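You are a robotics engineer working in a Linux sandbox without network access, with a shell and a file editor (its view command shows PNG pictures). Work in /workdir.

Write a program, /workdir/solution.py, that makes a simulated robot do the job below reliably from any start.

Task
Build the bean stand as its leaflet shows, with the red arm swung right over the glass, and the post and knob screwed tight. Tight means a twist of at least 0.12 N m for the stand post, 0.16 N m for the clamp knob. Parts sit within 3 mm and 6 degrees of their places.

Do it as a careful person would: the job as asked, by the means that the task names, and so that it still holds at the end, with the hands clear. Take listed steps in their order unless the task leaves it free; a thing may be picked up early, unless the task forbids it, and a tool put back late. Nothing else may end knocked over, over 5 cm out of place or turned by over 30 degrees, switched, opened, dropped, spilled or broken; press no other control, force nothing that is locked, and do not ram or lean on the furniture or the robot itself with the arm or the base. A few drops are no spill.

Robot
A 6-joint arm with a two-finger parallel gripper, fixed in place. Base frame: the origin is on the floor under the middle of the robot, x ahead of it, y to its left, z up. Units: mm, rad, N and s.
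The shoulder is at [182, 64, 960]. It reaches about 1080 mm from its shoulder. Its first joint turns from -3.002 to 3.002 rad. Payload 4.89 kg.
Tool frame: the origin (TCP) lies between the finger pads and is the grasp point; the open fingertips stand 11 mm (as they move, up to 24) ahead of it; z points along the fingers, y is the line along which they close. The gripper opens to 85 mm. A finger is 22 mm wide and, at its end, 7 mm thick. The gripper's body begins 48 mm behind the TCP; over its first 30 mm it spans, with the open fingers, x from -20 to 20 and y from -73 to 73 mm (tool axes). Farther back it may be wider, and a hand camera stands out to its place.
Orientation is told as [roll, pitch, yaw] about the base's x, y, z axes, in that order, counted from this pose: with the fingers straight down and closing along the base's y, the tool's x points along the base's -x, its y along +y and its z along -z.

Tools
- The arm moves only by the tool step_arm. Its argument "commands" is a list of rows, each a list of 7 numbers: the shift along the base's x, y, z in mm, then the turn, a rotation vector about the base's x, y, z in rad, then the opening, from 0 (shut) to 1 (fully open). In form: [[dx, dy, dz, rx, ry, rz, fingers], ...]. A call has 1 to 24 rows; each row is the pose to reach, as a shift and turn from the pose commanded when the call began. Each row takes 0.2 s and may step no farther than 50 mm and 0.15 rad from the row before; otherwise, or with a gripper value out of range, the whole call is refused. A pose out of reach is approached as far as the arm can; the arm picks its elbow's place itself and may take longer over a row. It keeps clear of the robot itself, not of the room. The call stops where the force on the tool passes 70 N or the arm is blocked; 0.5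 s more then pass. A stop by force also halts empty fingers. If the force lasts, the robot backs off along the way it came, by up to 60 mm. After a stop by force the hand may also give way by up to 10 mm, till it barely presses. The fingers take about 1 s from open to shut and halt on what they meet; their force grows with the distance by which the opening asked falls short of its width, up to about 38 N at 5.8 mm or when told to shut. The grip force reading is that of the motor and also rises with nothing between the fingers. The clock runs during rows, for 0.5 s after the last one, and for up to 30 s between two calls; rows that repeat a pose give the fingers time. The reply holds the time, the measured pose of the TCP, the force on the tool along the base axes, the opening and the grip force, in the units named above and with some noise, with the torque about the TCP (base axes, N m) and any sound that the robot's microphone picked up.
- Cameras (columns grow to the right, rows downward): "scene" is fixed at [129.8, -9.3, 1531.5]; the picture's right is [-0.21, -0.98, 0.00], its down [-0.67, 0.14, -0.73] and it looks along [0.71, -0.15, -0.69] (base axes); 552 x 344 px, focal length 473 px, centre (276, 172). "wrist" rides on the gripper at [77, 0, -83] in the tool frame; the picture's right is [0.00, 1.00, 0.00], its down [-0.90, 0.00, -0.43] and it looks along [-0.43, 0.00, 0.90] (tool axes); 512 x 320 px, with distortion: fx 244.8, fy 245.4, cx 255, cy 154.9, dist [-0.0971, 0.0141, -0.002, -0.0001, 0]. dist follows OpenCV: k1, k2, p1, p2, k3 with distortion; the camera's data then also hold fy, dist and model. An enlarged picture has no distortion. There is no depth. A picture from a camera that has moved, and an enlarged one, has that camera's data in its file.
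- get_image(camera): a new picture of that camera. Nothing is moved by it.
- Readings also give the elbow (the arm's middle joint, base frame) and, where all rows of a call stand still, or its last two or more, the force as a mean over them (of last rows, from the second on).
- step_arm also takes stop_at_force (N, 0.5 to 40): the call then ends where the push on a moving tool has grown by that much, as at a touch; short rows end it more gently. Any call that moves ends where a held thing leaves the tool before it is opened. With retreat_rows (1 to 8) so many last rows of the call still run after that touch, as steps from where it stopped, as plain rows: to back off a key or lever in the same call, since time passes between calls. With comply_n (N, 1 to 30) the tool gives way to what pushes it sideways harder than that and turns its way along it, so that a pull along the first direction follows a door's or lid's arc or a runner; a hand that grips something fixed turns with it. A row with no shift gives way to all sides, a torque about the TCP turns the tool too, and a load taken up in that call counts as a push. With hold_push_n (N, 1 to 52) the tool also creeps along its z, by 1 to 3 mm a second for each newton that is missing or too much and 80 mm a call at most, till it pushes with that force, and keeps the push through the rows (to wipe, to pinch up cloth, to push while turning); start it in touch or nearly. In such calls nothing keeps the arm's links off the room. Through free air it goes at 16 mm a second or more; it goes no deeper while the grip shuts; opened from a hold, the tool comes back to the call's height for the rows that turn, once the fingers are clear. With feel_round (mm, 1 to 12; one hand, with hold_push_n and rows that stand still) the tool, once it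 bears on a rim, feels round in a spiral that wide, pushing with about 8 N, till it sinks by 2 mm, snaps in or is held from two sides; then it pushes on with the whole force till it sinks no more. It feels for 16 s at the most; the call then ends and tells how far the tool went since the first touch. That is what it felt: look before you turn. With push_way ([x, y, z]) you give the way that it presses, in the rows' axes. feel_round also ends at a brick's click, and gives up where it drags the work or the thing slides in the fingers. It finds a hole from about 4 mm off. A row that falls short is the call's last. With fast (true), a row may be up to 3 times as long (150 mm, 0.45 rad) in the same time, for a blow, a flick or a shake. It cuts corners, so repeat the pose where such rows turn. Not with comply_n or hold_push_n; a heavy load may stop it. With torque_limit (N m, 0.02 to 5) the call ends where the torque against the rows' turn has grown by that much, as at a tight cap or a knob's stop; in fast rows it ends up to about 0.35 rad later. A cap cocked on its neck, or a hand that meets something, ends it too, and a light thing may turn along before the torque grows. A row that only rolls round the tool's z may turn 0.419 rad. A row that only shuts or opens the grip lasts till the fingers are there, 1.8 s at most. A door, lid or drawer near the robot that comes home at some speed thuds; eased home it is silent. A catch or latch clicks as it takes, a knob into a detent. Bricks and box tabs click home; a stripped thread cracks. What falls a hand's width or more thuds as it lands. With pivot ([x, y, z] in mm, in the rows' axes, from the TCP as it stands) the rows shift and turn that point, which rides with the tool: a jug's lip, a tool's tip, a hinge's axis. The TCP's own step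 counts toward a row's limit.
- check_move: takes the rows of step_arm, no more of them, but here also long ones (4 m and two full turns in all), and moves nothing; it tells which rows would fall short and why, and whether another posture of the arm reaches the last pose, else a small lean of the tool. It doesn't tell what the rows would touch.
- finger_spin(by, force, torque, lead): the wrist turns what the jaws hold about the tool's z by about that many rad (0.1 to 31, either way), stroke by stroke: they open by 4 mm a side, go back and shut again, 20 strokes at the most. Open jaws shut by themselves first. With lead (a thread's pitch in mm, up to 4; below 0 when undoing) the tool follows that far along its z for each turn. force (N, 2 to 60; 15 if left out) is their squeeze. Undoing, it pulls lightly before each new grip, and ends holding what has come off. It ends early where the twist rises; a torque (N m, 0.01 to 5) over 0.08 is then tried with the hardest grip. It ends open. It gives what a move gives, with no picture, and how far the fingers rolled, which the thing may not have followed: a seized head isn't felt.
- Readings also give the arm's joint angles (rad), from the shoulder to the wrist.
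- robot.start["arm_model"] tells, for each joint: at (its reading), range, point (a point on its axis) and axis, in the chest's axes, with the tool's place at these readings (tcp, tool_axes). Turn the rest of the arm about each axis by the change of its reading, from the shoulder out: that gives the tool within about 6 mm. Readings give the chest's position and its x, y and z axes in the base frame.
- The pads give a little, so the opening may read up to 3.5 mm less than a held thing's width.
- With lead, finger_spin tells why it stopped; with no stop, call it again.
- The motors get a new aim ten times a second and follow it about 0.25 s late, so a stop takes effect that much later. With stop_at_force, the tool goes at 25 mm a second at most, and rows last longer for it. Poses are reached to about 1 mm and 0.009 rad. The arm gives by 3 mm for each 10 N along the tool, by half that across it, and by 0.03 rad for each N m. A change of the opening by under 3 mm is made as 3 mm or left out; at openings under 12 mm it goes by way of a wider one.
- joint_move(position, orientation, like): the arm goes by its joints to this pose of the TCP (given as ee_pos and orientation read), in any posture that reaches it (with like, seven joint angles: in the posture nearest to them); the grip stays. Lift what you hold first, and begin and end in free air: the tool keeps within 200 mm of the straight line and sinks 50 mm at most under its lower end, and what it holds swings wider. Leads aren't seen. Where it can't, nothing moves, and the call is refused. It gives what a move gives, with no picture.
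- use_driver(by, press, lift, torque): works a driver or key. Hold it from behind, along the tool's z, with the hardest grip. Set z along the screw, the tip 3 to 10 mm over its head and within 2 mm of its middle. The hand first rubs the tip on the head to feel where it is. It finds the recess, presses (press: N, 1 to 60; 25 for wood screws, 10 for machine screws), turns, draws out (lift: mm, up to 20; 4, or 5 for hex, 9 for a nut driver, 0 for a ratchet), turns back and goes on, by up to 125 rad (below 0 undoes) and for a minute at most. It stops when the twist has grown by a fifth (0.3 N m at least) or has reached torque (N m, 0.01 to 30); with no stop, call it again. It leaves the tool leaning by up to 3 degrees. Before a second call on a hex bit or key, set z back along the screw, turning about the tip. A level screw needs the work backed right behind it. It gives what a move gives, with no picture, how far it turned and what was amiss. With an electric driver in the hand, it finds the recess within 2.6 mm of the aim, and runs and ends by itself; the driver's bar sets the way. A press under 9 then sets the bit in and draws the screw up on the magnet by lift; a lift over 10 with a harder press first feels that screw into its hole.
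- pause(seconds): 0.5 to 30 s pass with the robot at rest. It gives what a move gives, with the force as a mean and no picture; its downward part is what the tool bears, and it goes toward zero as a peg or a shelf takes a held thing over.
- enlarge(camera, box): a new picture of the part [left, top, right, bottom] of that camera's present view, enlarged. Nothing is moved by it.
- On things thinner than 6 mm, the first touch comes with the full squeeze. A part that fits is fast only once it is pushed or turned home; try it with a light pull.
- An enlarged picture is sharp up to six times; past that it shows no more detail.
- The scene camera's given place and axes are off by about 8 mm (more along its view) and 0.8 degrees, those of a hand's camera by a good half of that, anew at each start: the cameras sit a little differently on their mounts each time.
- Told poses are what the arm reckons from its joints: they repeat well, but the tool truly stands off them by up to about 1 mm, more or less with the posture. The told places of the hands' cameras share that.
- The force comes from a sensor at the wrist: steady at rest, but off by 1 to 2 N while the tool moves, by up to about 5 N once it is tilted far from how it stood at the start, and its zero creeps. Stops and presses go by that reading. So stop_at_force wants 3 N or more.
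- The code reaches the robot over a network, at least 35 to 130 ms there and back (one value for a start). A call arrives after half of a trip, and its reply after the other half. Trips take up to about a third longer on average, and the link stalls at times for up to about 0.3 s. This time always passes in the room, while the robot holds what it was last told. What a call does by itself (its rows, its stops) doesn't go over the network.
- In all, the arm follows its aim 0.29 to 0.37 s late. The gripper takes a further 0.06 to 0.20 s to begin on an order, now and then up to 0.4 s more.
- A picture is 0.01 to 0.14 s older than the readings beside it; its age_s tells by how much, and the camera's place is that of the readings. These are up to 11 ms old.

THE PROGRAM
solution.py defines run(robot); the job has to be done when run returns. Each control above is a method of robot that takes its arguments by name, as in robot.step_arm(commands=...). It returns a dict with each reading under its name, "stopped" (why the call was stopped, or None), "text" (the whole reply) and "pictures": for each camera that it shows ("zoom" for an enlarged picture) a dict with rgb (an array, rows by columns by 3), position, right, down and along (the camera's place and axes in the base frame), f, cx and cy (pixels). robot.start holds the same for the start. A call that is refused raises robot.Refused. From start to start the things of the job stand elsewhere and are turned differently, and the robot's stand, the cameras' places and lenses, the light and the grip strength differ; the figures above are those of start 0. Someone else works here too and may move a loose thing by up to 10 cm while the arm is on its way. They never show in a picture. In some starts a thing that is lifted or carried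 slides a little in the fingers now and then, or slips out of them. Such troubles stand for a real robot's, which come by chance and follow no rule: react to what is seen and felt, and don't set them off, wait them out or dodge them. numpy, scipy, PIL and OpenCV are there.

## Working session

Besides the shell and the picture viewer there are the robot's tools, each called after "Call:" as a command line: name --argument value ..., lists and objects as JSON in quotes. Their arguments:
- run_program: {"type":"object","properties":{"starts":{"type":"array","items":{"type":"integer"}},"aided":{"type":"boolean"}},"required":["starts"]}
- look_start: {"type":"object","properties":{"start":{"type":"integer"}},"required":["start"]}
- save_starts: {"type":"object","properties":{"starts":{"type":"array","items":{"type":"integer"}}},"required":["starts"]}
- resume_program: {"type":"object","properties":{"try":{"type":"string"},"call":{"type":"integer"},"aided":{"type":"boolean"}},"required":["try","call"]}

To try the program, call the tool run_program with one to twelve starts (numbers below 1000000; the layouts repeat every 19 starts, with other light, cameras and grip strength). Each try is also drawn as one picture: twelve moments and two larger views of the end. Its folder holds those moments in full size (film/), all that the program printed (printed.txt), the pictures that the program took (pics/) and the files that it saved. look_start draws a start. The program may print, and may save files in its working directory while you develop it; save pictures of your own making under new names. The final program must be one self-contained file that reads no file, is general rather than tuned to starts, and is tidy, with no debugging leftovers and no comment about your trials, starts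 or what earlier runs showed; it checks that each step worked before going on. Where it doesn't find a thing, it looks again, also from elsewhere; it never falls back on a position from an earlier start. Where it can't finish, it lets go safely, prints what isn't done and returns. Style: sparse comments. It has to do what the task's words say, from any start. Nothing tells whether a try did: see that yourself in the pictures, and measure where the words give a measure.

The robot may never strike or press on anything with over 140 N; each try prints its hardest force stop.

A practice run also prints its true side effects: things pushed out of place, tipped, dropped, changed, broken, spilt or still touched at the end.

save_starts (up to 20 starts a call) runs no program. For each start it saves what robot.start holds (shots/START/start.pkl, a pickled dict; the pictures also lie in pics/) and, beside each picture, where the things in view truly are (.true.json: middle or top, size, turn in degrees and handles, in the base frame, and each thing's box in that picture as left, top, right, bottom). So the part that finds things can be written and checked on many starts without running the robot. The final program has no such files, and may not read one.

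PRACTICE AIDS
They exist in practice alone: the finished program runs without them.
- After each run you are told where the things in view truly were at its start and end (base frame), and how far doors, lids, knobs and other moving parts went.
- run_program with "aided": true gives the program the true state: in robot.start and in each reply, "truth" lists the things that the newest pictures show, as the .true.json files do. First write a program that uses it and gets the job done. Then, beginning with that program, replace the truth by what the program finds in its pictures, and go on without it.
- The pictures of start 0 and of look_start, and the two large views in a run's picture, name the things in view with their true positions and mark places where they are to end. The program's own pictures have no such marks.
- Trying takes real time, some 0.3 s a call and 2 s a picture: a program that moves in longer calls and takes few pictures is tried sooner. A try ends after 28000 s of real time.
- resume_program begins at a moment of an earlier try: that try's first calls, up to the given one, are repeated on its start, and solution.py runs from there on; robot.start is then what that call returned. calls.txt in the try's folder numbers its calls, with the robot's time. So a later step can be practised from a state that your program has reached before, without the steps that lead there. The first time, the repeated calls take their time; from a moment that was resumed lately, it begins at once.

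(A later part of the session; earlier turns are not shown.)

View /workdir/v/a.png

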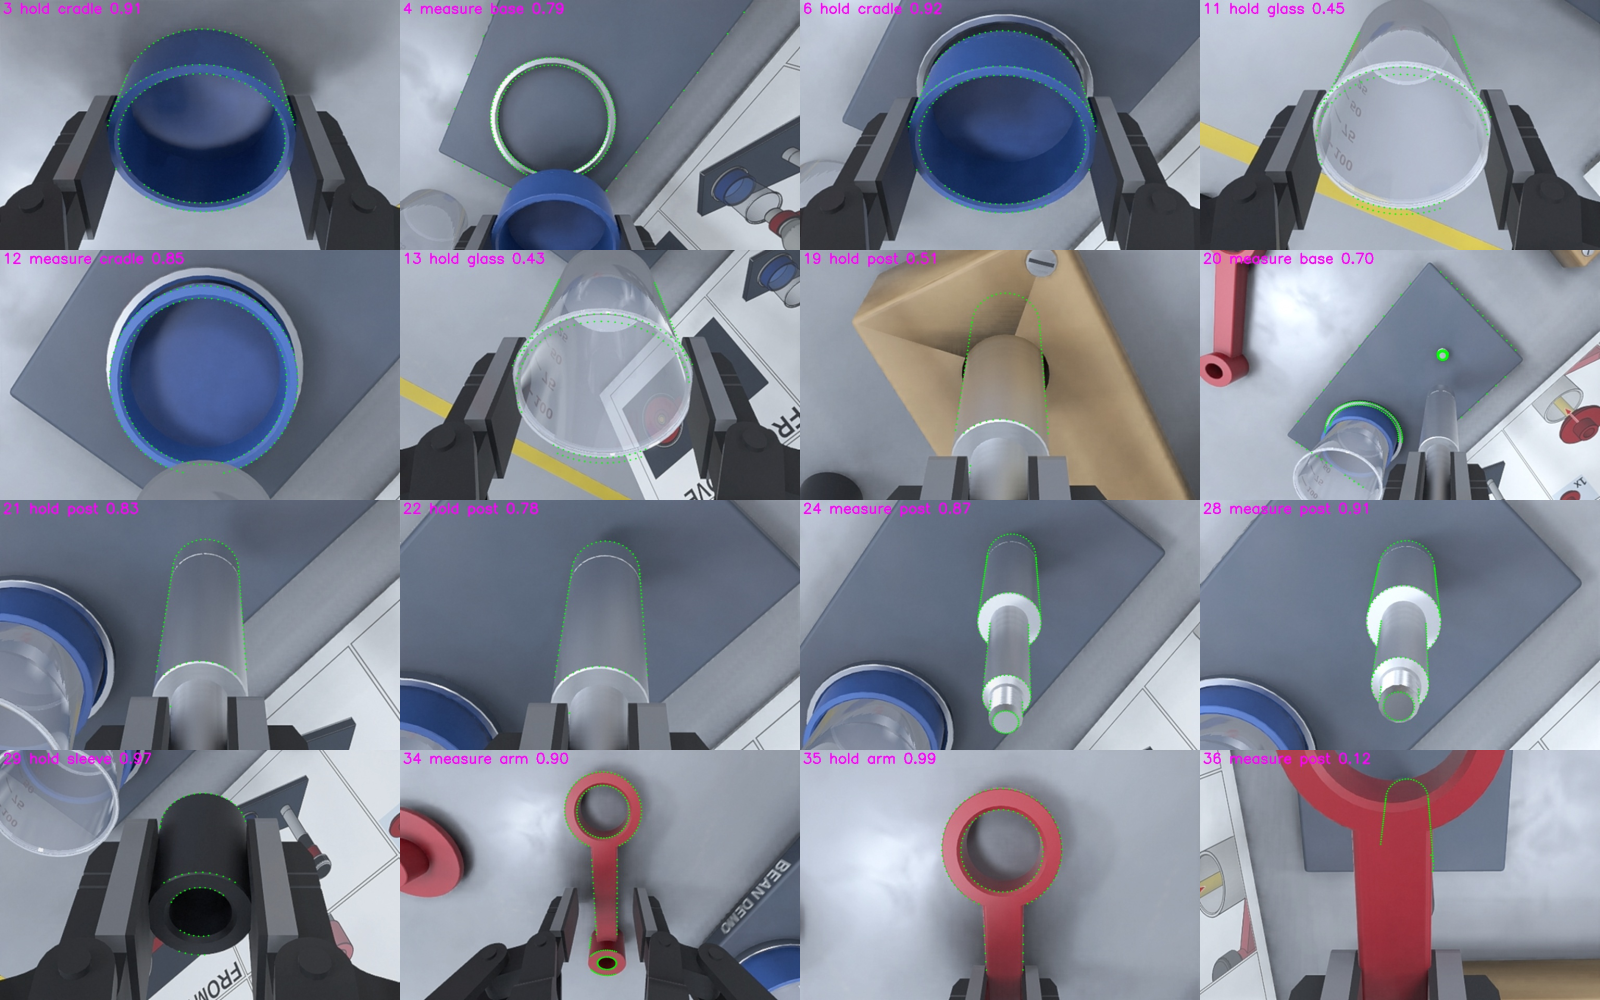

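```bash
cd /workdir; ls; ls dev runs; wc -l dev/*.py; cat dev/p1_head.py dev/p2_shapes.py
```

```text
dev
pics
runs
shots
solution.py
start0
v
dev:
aided_main.py
debug.py
grid.py
lib.py
mini.py
notes.py
p1_head.py
p2_shapes.py
p3_vision.py
p5_motion.py
p7_job.py
t1.py
t2.py
t3.py
t4.py
t5.py

runs:
002_start1
003_start4
004_start4
005_start4
006_start4
007_start4
007_start5
007_start8
008_start5
009_start5
   14 dev/aided_main.py
   25 dev/debug.py
   14 dev/grid.py
   30 dev/lib.py
   40 dev/mini.py
   10 dev/notes.py
   86 dev/p1_head.py
  130 dev/p2_shapes.py
  228 dev/p3_vision.py
  161 dev/p5_motion.py
  340 dev/p7_job.py
   10 dev/t1.py
   25 dev/t2.py
   18 dev/t3.py
   48 dev/t4.py
   18 dev/t5.py
 1197 total
"""Builds the bean stand: cradle, glass, post, sleeve, arm, knob, hopper, rod and cover."""
from dataclasses import dataclass, field

import cv2
import numpy as np
from scipy import ndimage
from scipy.optimize import least_squares
from scipy.spatial import cKDTree
from scipy.spatial.transform import Rotation

UP = np.array([0.0, 0.0, 1.0])
FINGERS_DOWN = np.diag([-1.0, 1.0, -1.0])
FULL_OPENING = 85.0
BENCH_GUESS = 730.0

# The wrist camera on its mount: place, and the picture's right, down and along, in tool axes.
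LENS_AT = np.array([77.0, 0.0, -84.0])
LENS_AXES = np.array([[0.0, 1.0, 0.0], [-0.9028, 0.0, -0.43], [-0.43, 0.0, 0.9028]])


class Trouble(Exception):
    """A step did not work out."""


def spin(rotvec):
    return Rotation.from_rotvec(rotvec).as_matrix()


def unit(v):
    return v / np.maximum(np.linalg.norm(v, axis=-1, keepdims=True), 1e-9)


def heading(angle):
    return np.array([np.cos(angle), np.sin(angle), 0.0])


def wrap(angle):
    return (angle + np.pi) % (2 * np.pi) - np.pi


def apart(a, b):
    """Horizontal distance."""
    return np.linalg.norm(np.asarray(a)[..., :2] - np.asarray(b)[..., :2], axis=-1)


def circle(radius, height=0.0, count=24):
    angle = (np.arange(count) + 0.5) * 2 * np.pi / count
    return np.stack([radius * np.cos(angle), radius * np.sin(angle), np.full(count, height)], -1)


@dataclass
class Frame:
    """A place and three axes (columns)."""
    at: np.ndarray
    axes: np.ndarray = field(default_factory=lambda: np.eye(3))

    def outer(self, points):
        return np.asarray(points) @ self.axes.T + self.at

    def inner(self, points):
        return (np.asarray(points) - self.at) @ self.axes

    def __matmul__(self, other):
        return Frame(self.outer(other.at), self.axes @ other.axes)

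    def inverse(self):
        return Frame(-self.at @ self.axes, self.axes.T)

    @property
    def yaw(self):
        return np.arctan2(self.axes[1, 0], self.axes[0, 0])


def upright(at, yaw=0.0):
    return Frame(np.array(at, float), spin(UP * yaw))


def tool_frame(pose):
    """A pose is x, y, z, yaw and the tilt about the line along which the fingers close."""
    return Frame(np.array(pose[:3], float), spin(UP * pose[3]) @ spin([0, pose[4], 0]) @ FINGERS_DOWN)


def tip_reach(opening):
    """How far the fingertips stand ahead of the TCP."""
    return np.sqrt(57.0 ** 2 - (opening / 2 - 5.5) ** 2) - 32.4


# ---------------------------------------------------------------- shapes of the parts

class Turned:
    """A round body: its (radius, height) section, the corners that show as circles, and rolled rims."""

    GRAIN = 4.0

    def __init__(self, section, circles, x=0.0, skip=None, beads=()):
        self.section, self.circles, self.skip, self.beads = np.array(section, float), circles, skip, beads
        self.centre = np.array([x, 0.0, 0.0])
        self.radius, self.height = self.section.max(0)
        size = np.ceil(self.section.max(0) * self.GRAIN).astype(int) + 4
        solid = np.zeros(size[::-1], np.uint8)
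        cv2.fillPoly(solid, [np.round(self.section * self.GRAIN).astype(np.int32)], 1)
        self.solid = cv2.erode(solid, np.ones((3, 3), np.uint8)).astype(bool)

    def holds(self, points):
        row = np.round(points[..., 2] * self.GRAIN).astype(int)
        col = np.round(apart(points, self.centre) * self.GRAIN).astype(int)
        rows, cols = self.solid.shape
        return self.solid[np.clip(row, 0, rows - 1), np.minimum(col, cols - 1)] & (row > 0)

    def edges(self, eye):
        """Points and tangents of the circles and of the outline seen from the eye."""
        points, tangents = [], []
        for radius, height in self.circles:
            ring = circle(radius, height, int(24 + 2.4 * radius))
            if self.skip:
                ring = ring[~self.skip(ring)]
            points.append(ring + self.centre)
            tangents.append(unit(np.cross(UP, ring)))
        view = eye - self.centre
        for radius, height, thickness in self.beads:
            ring = circle(radius, height, int(24 + 2.4 * radius))
            along = unit(np.cross(UP, ring))
            for side in (-0.5, 0.5):
                points.append(ring + self.centre + side * thickness * unit(np.cross(along, view - ring)))
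                tangents.append(along)
        for (r0, h0), (r1, h1) in zip(self.section[:-1], self.section[1:]):
            if h1 - h0 < 5 or r0 == 0:
                continue
            cosine = (r0 + (r1 - r0) / (h1 - h0) * (view[2] - h0)) / max(np.hypot(*view[:2]), 1e-6)
            if abs(cosine) > 0.8:
                continue
            for side in (-1, 1):
                out = heading(np.arctan2(view[1], view[0]) + side * np.arccos(cosine))
                foot, top = out * r0 + UP * h0, out * r1 + UP * h1
                line = np.linspace(foot, top, int((h1 - h0) / 2.5) + 3)[1:-1]
                points.append(line + self.centre)
                tangents.append(np.tile(unit(top - foot), (len(line), 1)))
        return np.vstack(points), np.vstack(tangents)

    def cover(self):
        """Points that span the body from above."""
        rings = [circle(r, self.section[self.section[:, 0] >= r - 1e-6, 1].max(), int(8 + 3 * r))
                 for r in np.linspace(0, self.radius, int(self.radius / 2) + 2)]
        return np.vstack(rings) + self.centre


class Slab:
    """A box that lies on z = 0, with the edges of its top that are of use."""

    def __init__(self, x0, x1, half_width, height, ends):
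        self.low, self.high = np.array([x0, -half_width, 0.0]), np.array([x1, half_width, height])
        self.height = height
        corners = np.array([[x0, -half_width, height], [x1, -half_width, height],
                            [x1, half_width, height], [x0, half_width, height]], float)
        sides = [(corners[i], corners[(i + 1) % 4]) for i in range(0, 4, 1 if ends else 2)]
        lines = [np.linspace(a, b, 20)[2:-2] for a, b in sides]
        self.points = np.vstack(lines)
        self.tangents = np.vstack([np.tile(unit(line[-1] - line[0]), (len(line), 1)) for line in lines])

    def holds(self, points):
        return np.all((points > self.low + 0.3) & (points < self.high - 0.3), axis=-1)

    def edges(self, eye):
        return self.points, self.tangents

    def cover(self):
        x, y = np.meshgrid(*(np.arange(self.low[i], self.high[i] + 0.1, 2.0) for i in (0, 1)))
        return np.stack([x.ravel(), y.ravel(), np.full(x.size, self.height)], -1)


class Shape:
    def __init__(self, *bodies, clear=False):
        self.bodies, self.clear = bodies, clear
        self.height = max(body.height for body in bodies)
        self.cover = np.vstack([body.cover() for body in bodies])

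    def hides(self, points, eye):
        steps = np.concatenate([np.arange(0.7, 8, 0.7), np.arange(8, 110, 2.0)])
        rays = points[:, None] + unit(eye - points)[:, None] * steps[:, None]
        return np.any([body.holds(rays).any(1) for body in self.bodies], axis=0)

    def edges(self, eye):
        points, tangents = (np.vstack(x) for x in zip(*(body.edges(eye) for body in self.bodies)))
        seen = np.ones(len(points), bool) if self.clear else ~self.hides(points, eye)
        return points[seen], tangents[seen]


SPAN = 100.0  # from the post's axis to the glass's
PLATE_TOP = 14.0
SHAPES = {
    "base": Shape(Turned([(29.9, 0), (33.3, 0), (33.3, 18.7), (31, 18.7), (29.9, 17.6)],
                         [(33.3, 18.7), (29.9, 17.6)], x=SPAN),
                  Turned([(0, 13), (3.9, 13), (3.9, 22.1), (3, 23.2), (0, 23.2)], [(3, 23.2), (3.9, 22.1)]),
                  Slab(-40, 150, 50, PLATE_TOP, ends=True)),
    "cradle": Shape(Turned([(0, 0), (28.9, 0), (28.9, 24), (26.3, 24), (25.55, 23.3), (25.55, 3), (0, 3)],
                           [(28.9, 24), (25.55, 23.3), (28.8, 0.6)])),
    "glass": Shape(Turned([(0, 0), (24, 0), (27.7, 64), (28.9, 65.4), (28, 66), (0, 66)],
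                          [(28.9, 65.4), (26.5, 65.3)]), clear=True),
    "post": Shape(Turned([(0, 0), (9.95, 0), (9.95, 70.8), (6, 70.8), (6, 119.8), (3.9, 121), (3.9, 131), (3, 132.2),
                          (0, 132.2)], [(9.95, 0), (9.95, 70.8), (6, 119.8), (3, 132.2)])),
    "sleeve": Shape(Turned([(6.45, 0), (10.9, 0), (10.9, 30), (7.3, 30), (6.45, 29.2)],
                           [(10.9, 30), (6.45, 29.2), (10.9, 0.4)])),
    "arm": Shape(Turned([(6.4, 0), (12.95, 0), (12.95, 22), (6.4, 22)], [(12.95, 22), (6.4, 22)]),
                 Turned([(13.1, 0), (18.95, 0), (18.95, 14), (14.1, 14), (13.1, 13)], [(18.95, 14), (13.1, 13)],
                        x=SPAN, skip=lambda p: (p[:, 0] < -15) & (np.abs(p[:, 1]) < 8)),
                 Slab(11, 82, 7, 14, ends=False)),
    "knob": Shape(Turned([(0, 0), (8, 0), (8, 4.3), (17.7, 4.3), (17.7, 19.4), (15.7, 21.3), (0, 21.3)],
                         [(15.7, 21.3), (17.6, 19.4), (17.7, 4.3)])),
    "hopper": Shape(Turned([(8, 0), (12.5, 0), (12.5, 30), (17, 30), (17, 34), (28, 50.4), (28, 85), (24.6, 85),
                            (24.6, 51), (13, 34), (8, 34)], [(27.95, 85), (24.6, 84.8), (28, 50.4)])),
    "rod": Shape(Turned([(0, 0), (7.7, 0), (7.7, 11.8), (11.5, 11.8), (11.5, 15.8), (6, 15.8), (6, 103.3), (4.3, 105),
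                         (0, 105)], [(11.5, 15.8), (11.4, 11.8), (6, 103.3), (4.3, 105)])),
    "cover": Shape(Turned([(6.85, 0), (23.5, 0), (23.5, 6.2), (28.45, 6.2), (28.45, 10.1), (11.8, 10.1), (11.8, 24),
                           (6.85, 24)], [(28.45, 10.1), (28.4, 6.2), (11.8, 24), (6.85, 24)])),
}
```

```bash
cd /workdir; cat dev/p3_vision.py
```

```text
# ---------------------------------------------------------------- pictures

EDGE_NOISE = 0.5


class Mount:
    """Where the wrist camera truly sits, against its told place: a shift and a turn in its own axes."""

    def __init__(self):
        self.error = np.zeros(6)

    def true(self, told):
        return told @ Frame(self.error[:3], spin(self.error[3:]))


class Picture:
    def __init__(self, data, mount, opening=FULL_OPENING):
        self.mount, self.opening = mount, opening
        self.rgb = np.asarray(data["rgb"], np.float32)
        self.size = np.array(self.rgb.shape[1::-1])
        self.focal = np.array([data["f"], data.get("fy", data["f"])], float)
        self.centre = np.array([data["cx"], data["cy"]], float)
        self.dist = data.get("dist")
        axes = np.array([data["right"], data["down"], data["along"]], float).T
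        self.told = Frame(np.array(data["position"], float), Rotation.from_matrix(axes).as_matrix())
        self.tool = self.told @ Frame(LENS_AT, Rotation.from_matrix(LENS_AXES.T).as_matrix()).inverse()
        self.smooth = cv2.GaussianBlur(self.rgb, (0, 0), 0.6 if self.dist is not None else 1.0)

    @property
    def lens(self):
        return self.mount.true(self.told)

    def pixels(self, points, lens=None):
        q = (lens or self.lens).inner(points)
        xy = np.clip(q[..., :2] / np.maximum(q[..., 2:], 1.0), -1.7, 1.7)
        if self.dist is not None:
            k1, k2, p1, p2, k3 = self.dist
            x, y = xy[..., 0], xy[..., 1]
            r2 = x * x + y * y
            radial = 1 + r2 * (k1 + r2 * (k2 + r2 * k3))
            xy = np.stack([x * radial + 2 * p1 * x * y + p2 * (r2 + 2 * x * x),
                           y * radial + p1 * (r2 + 2 * y * y) + 2 * p2 * x * y], -1)
        return xy * self.focal + self.centre

    def scale(self, point):
        """Pixels to a millimetre at that point."""
        return self.focal[0] / max(self.lens.inner(point)[2], 1.0)

    def shows(self, points, margin=3):
        """Which points lie in the picture and are not hidden by the fingers."""
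        uv = self.pixels(points)
        inside = np.all((uv > margin) & (uv < self.size - 1 - margin), axis=-1)
        eye = self.tool.inner(self.lens.at)
        ray = self.tool.inner(points) - eye
        inside &= self.lens.inner(points)[..., 2] > 20
        for low, high in hand_blocks(self.opening):
            with np.errstate(divide="ignore", invalid="ignore"):
                a, b = (low - eye) / ray, (high - eye) / ray
            inside &= np.minimum(a, b).max(-1) > np.minimum(np.maximum(a, b).min(-1), 1.0)
        return inside

    def colours(self, uv, image=None):
        flat = uv.reshape(-1, uv.shape[-2], 2).astype(np.float32)
        image = self.smooth if image is None else image
        found = cv2.remap(image, flat, None, cv2.INTER_LINEAR, borderMode=cv2.BORDER_REPLICATE)
        return found.reshape(uv.shape[:-1] + image.shape[2:])


def hand_blocks(opening):
    """Boxes in tool axes that enclose the fingers, their links and the palm."""
    half, tip = opening / 2, tip_reach(opening)
    blocks = [([-21, -45, -110], [21, 45, -46])]
    for x, y0, y1, z0, z1 in [(12, half - 0.5, half + 16, tip - 40, tip + 1.5),
                              (21, half / 2 - 3, half + 34, -100, tip - 45),
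                              (17, half - 6, half + 30, tip - 50, tip - 33)]:
        blocks += [([-x, y0, z0], [x, y1, z1]), ([-x, -y1, z0], [x, -y0, z1])]
    return [(np.array(low, float), np.array(high, float)) for low, high in blocks]


@dataclass
class Match:
    """Points of a part's edges, and where a picture shows them."""
    picture: Picture
    points: np.ndarray
    found: np.ndarray
    normals: np.ndarray
    weights: np.ndarray

    def misses(self, frame, lens=None):
        """How far, in mm, the edges of a part at that frame lie from those seen."""
        off = self.picture.pixels(frame.outer(self.points), lens) - self.found
        return (off * self.normals).sum(1) / self.picture.scale(frame.at)


def outline(picture, shape, frame, others=()):
    """The edges of a part that the picture can show: points in the part, pixels and their normals."""
    eye = picture.lens.at
    points, tangents = shape.edges(frame.inner(eye))
    world = frame.outer(points)
    keep = picture.shows(world)
    for other, where in others:
        keep &= ~other.hides(where.inner(world), where.inner(eye))
    points, tangents = points[keep], tangents[keep]
    uv = picture.pixels(frame.outer(points))
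    along = unit(picture.pixels(frame.outer(points + 0.2 * tangents)) - uv)
    return points, uv, along[:, ::-1] * [1, -1]


def edge_profiles(picture, uv, normals, reach):
    """The contrast across each edge point, at half-pixel steps to either side."""
    steps = np.arange(-np.ceil(reach) - 0.5, np.ceil(reach) + 0.6, 0.5)
    across = uv[:, None] + normals[:, None] * steps[:, None]
    side = normals[:, None, ::-1] * [1, -1]
    values = sum(picture.colours(across + side * k) for k in (-1.5, 0.0, 1.5)) / 3
    slope = np.linalg.norm(values[:, 2:] - values[:, :-2], axis=-1)
    return steps[1:-1], slope / (values.mean((1, 2))[:, None] + 60)


def match_edges(picture, shape, frame, reach_mm, others=()):
    points, uv, normals = outline(picture, shape, frame, others)
    if len(points) < 12:
        raise Trouble("the part is out of view")
    reach = max(reach_mm * picture.scale(frame.at), 1.5)
    steps, contrast = edge_profiles(picture, uv, normals, reach)
    before, here, after = contrast[:, :-2], contrast[:, 1:-1], contrast[:, 2:]
    merit = np.where((here >= before) & (here > after), np.minimum(here, 0.15), 0)
    merit = merit * np.exp(-1.5 * (steps[1:-1] / reach) ** 2)
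    best = (np.arange(len(points)), merit.argmax(1))
    bend = np.minimum(before[best] - 2 * here[best] + after[best], -1e-9)
    offset = steps[1:-1][best[1]] + np.clip(0.25 * (before[best] - after[best]) / bend, -0.5, 0.5)
    weights = np.clip((here[best] - 0.012) / 0.035, 0, 1) * (merit[best] > 0)
    return Match(picture, points, uv + normals * offset[:, None], normals, weights)


def moved(frame, change, axes=np.eye(3)):
    """The frame shifted and turned about its own origin, both given in those axes."""
    return Frame(frame.at + axes @ change[:3], spin(axes @ change[3:]) @ frame.axes)


def slide_onto(picture, shape, frame, reach_mm, others=()):
    """The level shift, within reach, that lays the part's edges best on those of the picture."""
    points, uv, normals = outline(picture, shape, frame, others)
    if len(points) < 12:
        raise Trouble("the part is out of view")
    middle = frame.outer(points.mean(0))
    per_mm = np.array([picture.pixels(middle + d) - picture.pixels(middle) for d in np.eye(3)[:2]])
    grid = np.arange(-reach_mm, reach_mm + 0.01, 0.4)
    shifts = np.stack(np.meshgrid(grid, grid), -1).reshape(-1, 2)
    across = shifts @ per_mm @ normals.T
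    steps, contrast = edge_profiles(picture, uv, normals, np.abs(across).max() + 1)
    contrast = np.minimum(contrast, 0.12)
    contrast = ndimage.gaussian_filter1d(contrast, max(0.5 * picture.scale(middle), 0.5), axis=1)
    index = np.round((across - steps[0]) * 2).astype(int)
    best = shifts[contrast[np.arange(len(uv)), index].sum(1).argmax()]
    return Frame(frame.at + [*best, 0.0], frame.axes)


def robust_solve(misses, x, weights, softness, rounds):
    """Gauss-Newton that discounts misses beyond the softness; x is in units of its own doubt."""
    for _ in range(rounds):
        miss = misses(x)
        slopes = np.array([misses(x + d) - miss for d in 0.01 * np.eye(len(x))]).T / 0.01
        w = weights / (1 + (miss / softness) ** 2) ** 2 / EDGE_NOISE ** 2
        x = x - np.linalg.solve(slopes.T @ (slopes * w[:, None]) + np.eye(len(x)), slopes.T @ (w * miss) + x)
    return x


def fit_part(pictures, shape, frame, doubt, reaches=(1.5, 0.8, 0.5), axes=np.eye(3), others=()):
    """Fits a part's frame to pictures. doubt: how far it may be off in each of its six ways.

    Returns the frame, the share of its edges that the pictures bear out, and the matches.
    """
    doubt = np.array(doubt, float)
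    free = np.flatnonzero(doubt)

    def at(x):
        change = np.zeros(6)
        change[free] = x * doubt[free]
        return moved(frame, change, axes)

    x = np.zeros(len(free))
    for reach in reaches:
        matches = [match_edges(p, shape, at(x), reach, others) for p in pictures]
        weights = np.concatenate([m.weights for m in matches])
        x = robust_solve(lambda y: np.concatenate([m.misses(at(y)) for m in matches]), x, weights, 0.6 * reach, 3)
    close = [np.abs(m.misses(at(x))) < max(0.3, 0.7 / m.picture.scale(frame.at)) for m in matches]
    return at(x), float(np.mean(weights * np.concatenate(close))), matches


def calibrate(mount, sightings, bench):
    """Finds the camera's mounting error and the bench's height from round parts seen from many poses.

    sightings: for each part, its name, rough frame and pictures. Returns the height and the scatter.
    """
    places = [frame.at[:2].copy() for _, frame, _ in sightings]
    for slide, reaches in ((9.0, (1.5, 0.8)), (2.0, (0.8, 0.5))):
        found = []
        for index, (name, _, pictures) in enumerate(sightings):
            for picture in pictures:
                try:
                    frame = slide_onto(picture, SHAPES[name], upright([*places[index], bench]), slide)
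                    _, share, (match,) = fit_part([picture], SHAPES[name], frame, [2, 2, slide, 0, 0, 0], reaches)
                except Trouble:
                    continue
                if share > 0.45:
                    found.append((index, match))
        if len(found) < 6:
            raise Trouble("too few sightings to calibrate the camera")

        doubt = np.array([5.0] * 3 + [0.01] * 3 + [10.0] * (1 + 2 * len(places)))
        start = np.concatenate([np.zeros(6), [bench], *places])

        def misses(x):
            values = start + x * doubt
            mount.error = values[:6]
            frames = [upright([*xy, values[6]]) for xy in values[7:].reshape(-1, 2)]
            return np.concatenate([match.misses(frames[index]) for index, match in found])

        x = np.concatenate([mount.error, np.zeros(len(doubt) - 6)]) / doubt
        weights = np.concatenate([match.weights for _, match in found])
        for softness in (slide * 2, slide / 2, 1.0, 0.6):
            x = robust_solve(misses, x, weights, softness, 2)
        scatter = float(np.median(np.abs(misses(x))[weights > 0.5]))
        values = start + x * doubt
        bench, places = values[6], list(values[7:].reshape(-1, 2))
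    return bench, scatter
```

```bash
cd /workdir; cat dev/p5_motion.py
```

```text
# ---------------------------------------------------------------- the arm and the room

class Linkage:
    """The arm's reach, from its model."""

    def __init__(self, start):
        model = start["arm_model"]
        point = np.array(model["point"]) + start["chest position"]
        axis = np.array(model["axis"])
        tcp = np.array(model["tcp"]) + start["chest position"]

        def gap(i, j):
            return np.linalg.norm(np.cross(point[j] - point[i], axis[i]))

        self.pivot = np.array([*point[0][:2], point[1][2]])
        self.length = gap(1, 3) + gap(3, 4)
        self.sideways = (point[6] - point[0]) @ axis[1]
        self.wrist = abs((point[6] - point[4]) @ axis[5])
        self.hand = abs((tcp - point[5]) @ axis[6])
        self.roll_limit = min(np.abs(model["range"][6]))

    def bearing(self, point):
        """The first joint's angle with the wrist over that point."""
        out = np.asarray(point)[:2] - self.pivot[:2]
        return np.arctan2(out[1], out[0]) - np.arcsin(min(self.sideways / np.hypot(*out), 1.0))

    def spare(self, pose):
        """The length left before the elbow is straight; below zero the pose is not to be had."""
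        tool = tool_frame(pose)
        centre = tool.outer([0, 0, -self.hand])
        bearing = self.bearing(centre)
        across = heading(bearing + np.pi / 2)
        link = unit(np.cross(across, tool.axes[:, 2]))
        out = centre + self.wrist * link - self.pivot
        stretch = np.linalg.norm(out - (out @ across) * across)
        roll = np.arctan2(np.cross(across, tool.axes[:, 1]) @ tool.axes[:, 2], across @ tool.axes[:, 1])
        roll = bearing - pose[3] + wrap(roll - bearing + pose[3])
        if abs(roll) > self.roll_limit - 0.1 or stretch < 0.4 * self.length:
            return -1.0
        return self.length - 3.0 - stretch


def hand_points(opening):
    """Points on the outside of the gripper, its camera and the wrist, in tool axes."""
    half, tip = opening / 2, tip_reach(opening)
    boxes = [(-20, 20, 0, 72, -100, -60), (-20, 20, 0, 45, -60, -48), (-20, 20, half, min(half + 42, 75), -60, tip - 55),
             (-16, 16, half, half + 31, tip - 55, tip - 38), (-11, 11, half, half + 14, tip - 38, tip - 7),
             (-11, 11, half, half + 7, tip - 7, tip), (64, 104, 0, 23, -122, -85), (38, 64, 0, 15, -130, -108),
             (-58, -34, 0, 19, -125, -84)]
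    points = [circle(radius, z) for radius, z in ((38, -100), (40, -140), (42, -180), (60, -200), (60, -290))]
    for box in boxes:
        ticks = [np.linspace(a, b, int((b - a) / 9) + 2) for a, b in np.reshape(box, (3, 2))]
        block = np.stack(np.meshgrid(*ticks, indexing="ij"), -1)
        outer = np.ones(block.shape[:3], bool)
        outer[1:-1, 1:-1, :-1] = False
        points += [block[outer], block[outer] * [1, -1, 1]]
    return np.vstack(points)


class Relief:
    """The height of whatever stands on the bench, grown by several margins."""

    CELL, CORNER, CELLS = 2.0, np.array([100.0, -800.0]), (600, 800)
    MARGINS = (0, 3, 6, 10, 15, 22)

    def __init__(self, tops, bench):
        self.bench = bench
        height = np.full(self.CELLS, -1e3, np.float32)
        np.maximum.at(height, self.cells(tops), tops[:, 2])
        self.grown = []
        for margin in self.MARGINS:
            size = 2 * int(np.ceil(margin / self.CELL)) + 3
            disc = cv2.getStructuringElement(cv2.MORPH_ELLIPSE, (size, size))
            self.grown.append(np.maximum(cv2.dilate(height, disc) + 0.7 * margin, bench + 1))

    def cells(self, points):
        index = np.round((points[:, :2] - self.CORNER) / self.CELL).astype(int)
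        return tuple(np.clip(index, 0, np.array(self.CELLS) - 1).T)

    def clearance(self, points):
        """The widest margin that all the points keep; below zero, they would strike something."""
        cells = self.cells(points)
        room = -1
        for margin, grown in zip(self.MARGINS, self.grown):
            if np.any(points[:, 2] < grown[cells]):
                break
            room = margin
        return room

    def rise(self, points):
        """How far the points have to be raised to keep the widest margin."""
        return float(np.max(np.maximum(self.grown[-1][self.cells(points)], self.bench + 12) - points[:, 2]))


class Hand:
    """Moves the tool through absolute poses, and keeps track of the pose that was commanded."""

    def __init__(self, robot):
        self.robot, self.linkage = robot, Linkage(robot.start)
        self.reading = robot.start
        self.order = self.opening / FULL_OPENING
        self.pose = np.zeros(5)
        self.adopt()

    @property
    def opening(self):
        return min(float(self.reading["grip_width"]), FULL_OPENING)

    @property
    def measured(self):
        turn = Rotation.from_euler("xyz", self.reading["orientation"]).as_matrix()
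        return Frame(np.array(self.reading["ee_pos"], float), turn @ FINGERS_DOWN)

    def adopt(self):
        """Takes the measured pose for the commanded one."""
        self.aim = self.measured
        _, tilt, yaw = self.reading["orientation"]
        joints = self.reading["joint angles"]
        near = joints[0] - joints[-1]
        self.pose = np.array([*self.aim.at, near + wrap(yaw - near), tilt])

    def follow(self, poses, **options):
        """Runs through the poses, one to a row. Returns whether the last was reached unhindered."""
        for first in range(0, len(poses), 22):
            part = poses[first:first + 22]
            rows = []
            for pose in part:
                frame = tool_frame(pose)
                turn = Rotation.from_matrix(frame.axes @ self.aim.axes.T).as_rotvec()
                rows.append([*map(float, frame.at - self.aim.at), *map(float, turn), float(self.order)])
            self.reading = self.robot.step_arm(commands=rows, **options)
            self.pose, self.aim = np.array(part[-1]), tool_frame(part[-1])
            text = self.reading["text"]
            if self.reading["stopped"] or "stopped in row" in text or "out of reach" in text:
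                self.adopt()
                return False
        return True

    def line(self, start, end, step):
        """Poses from start to end, eased at both ends and at most step mm apart."""
        way = np.asarray(end, float) - start
        rows = max(np.linalg.norm(way[:3]) / step, np.hypot(*way[3:]) / 0.125)
        count = int(np.ceil(rows + 1.5)) if rows > 1 else 1
        pace = np.minimum(np.minimum(np.arange(1, count + 1), np.arange(count, 0, -1)) / 2, 1.0)
        pace = pace if pace.sum() >= rows else np.ones(count)
        return list(start + np.outer(np.cumsum(pace) / pace.sum(), way))

    def go(self, *stops, step=40.0, **options):
        poses = [self.pose]
        for stop in stops:
            poses += self.line(poses[-1], stop, step)
        return self.follow(poses[1:] + poses[-1:], **options)

    def raised(self, height):
        return self.pose + [0, 0, height, 0, 0]

    def grip(self, opening):
        self.order = float(np.clip(opening / FULL_OPENING, 0, 1))
        self.follow([self.pose] * 3)
```

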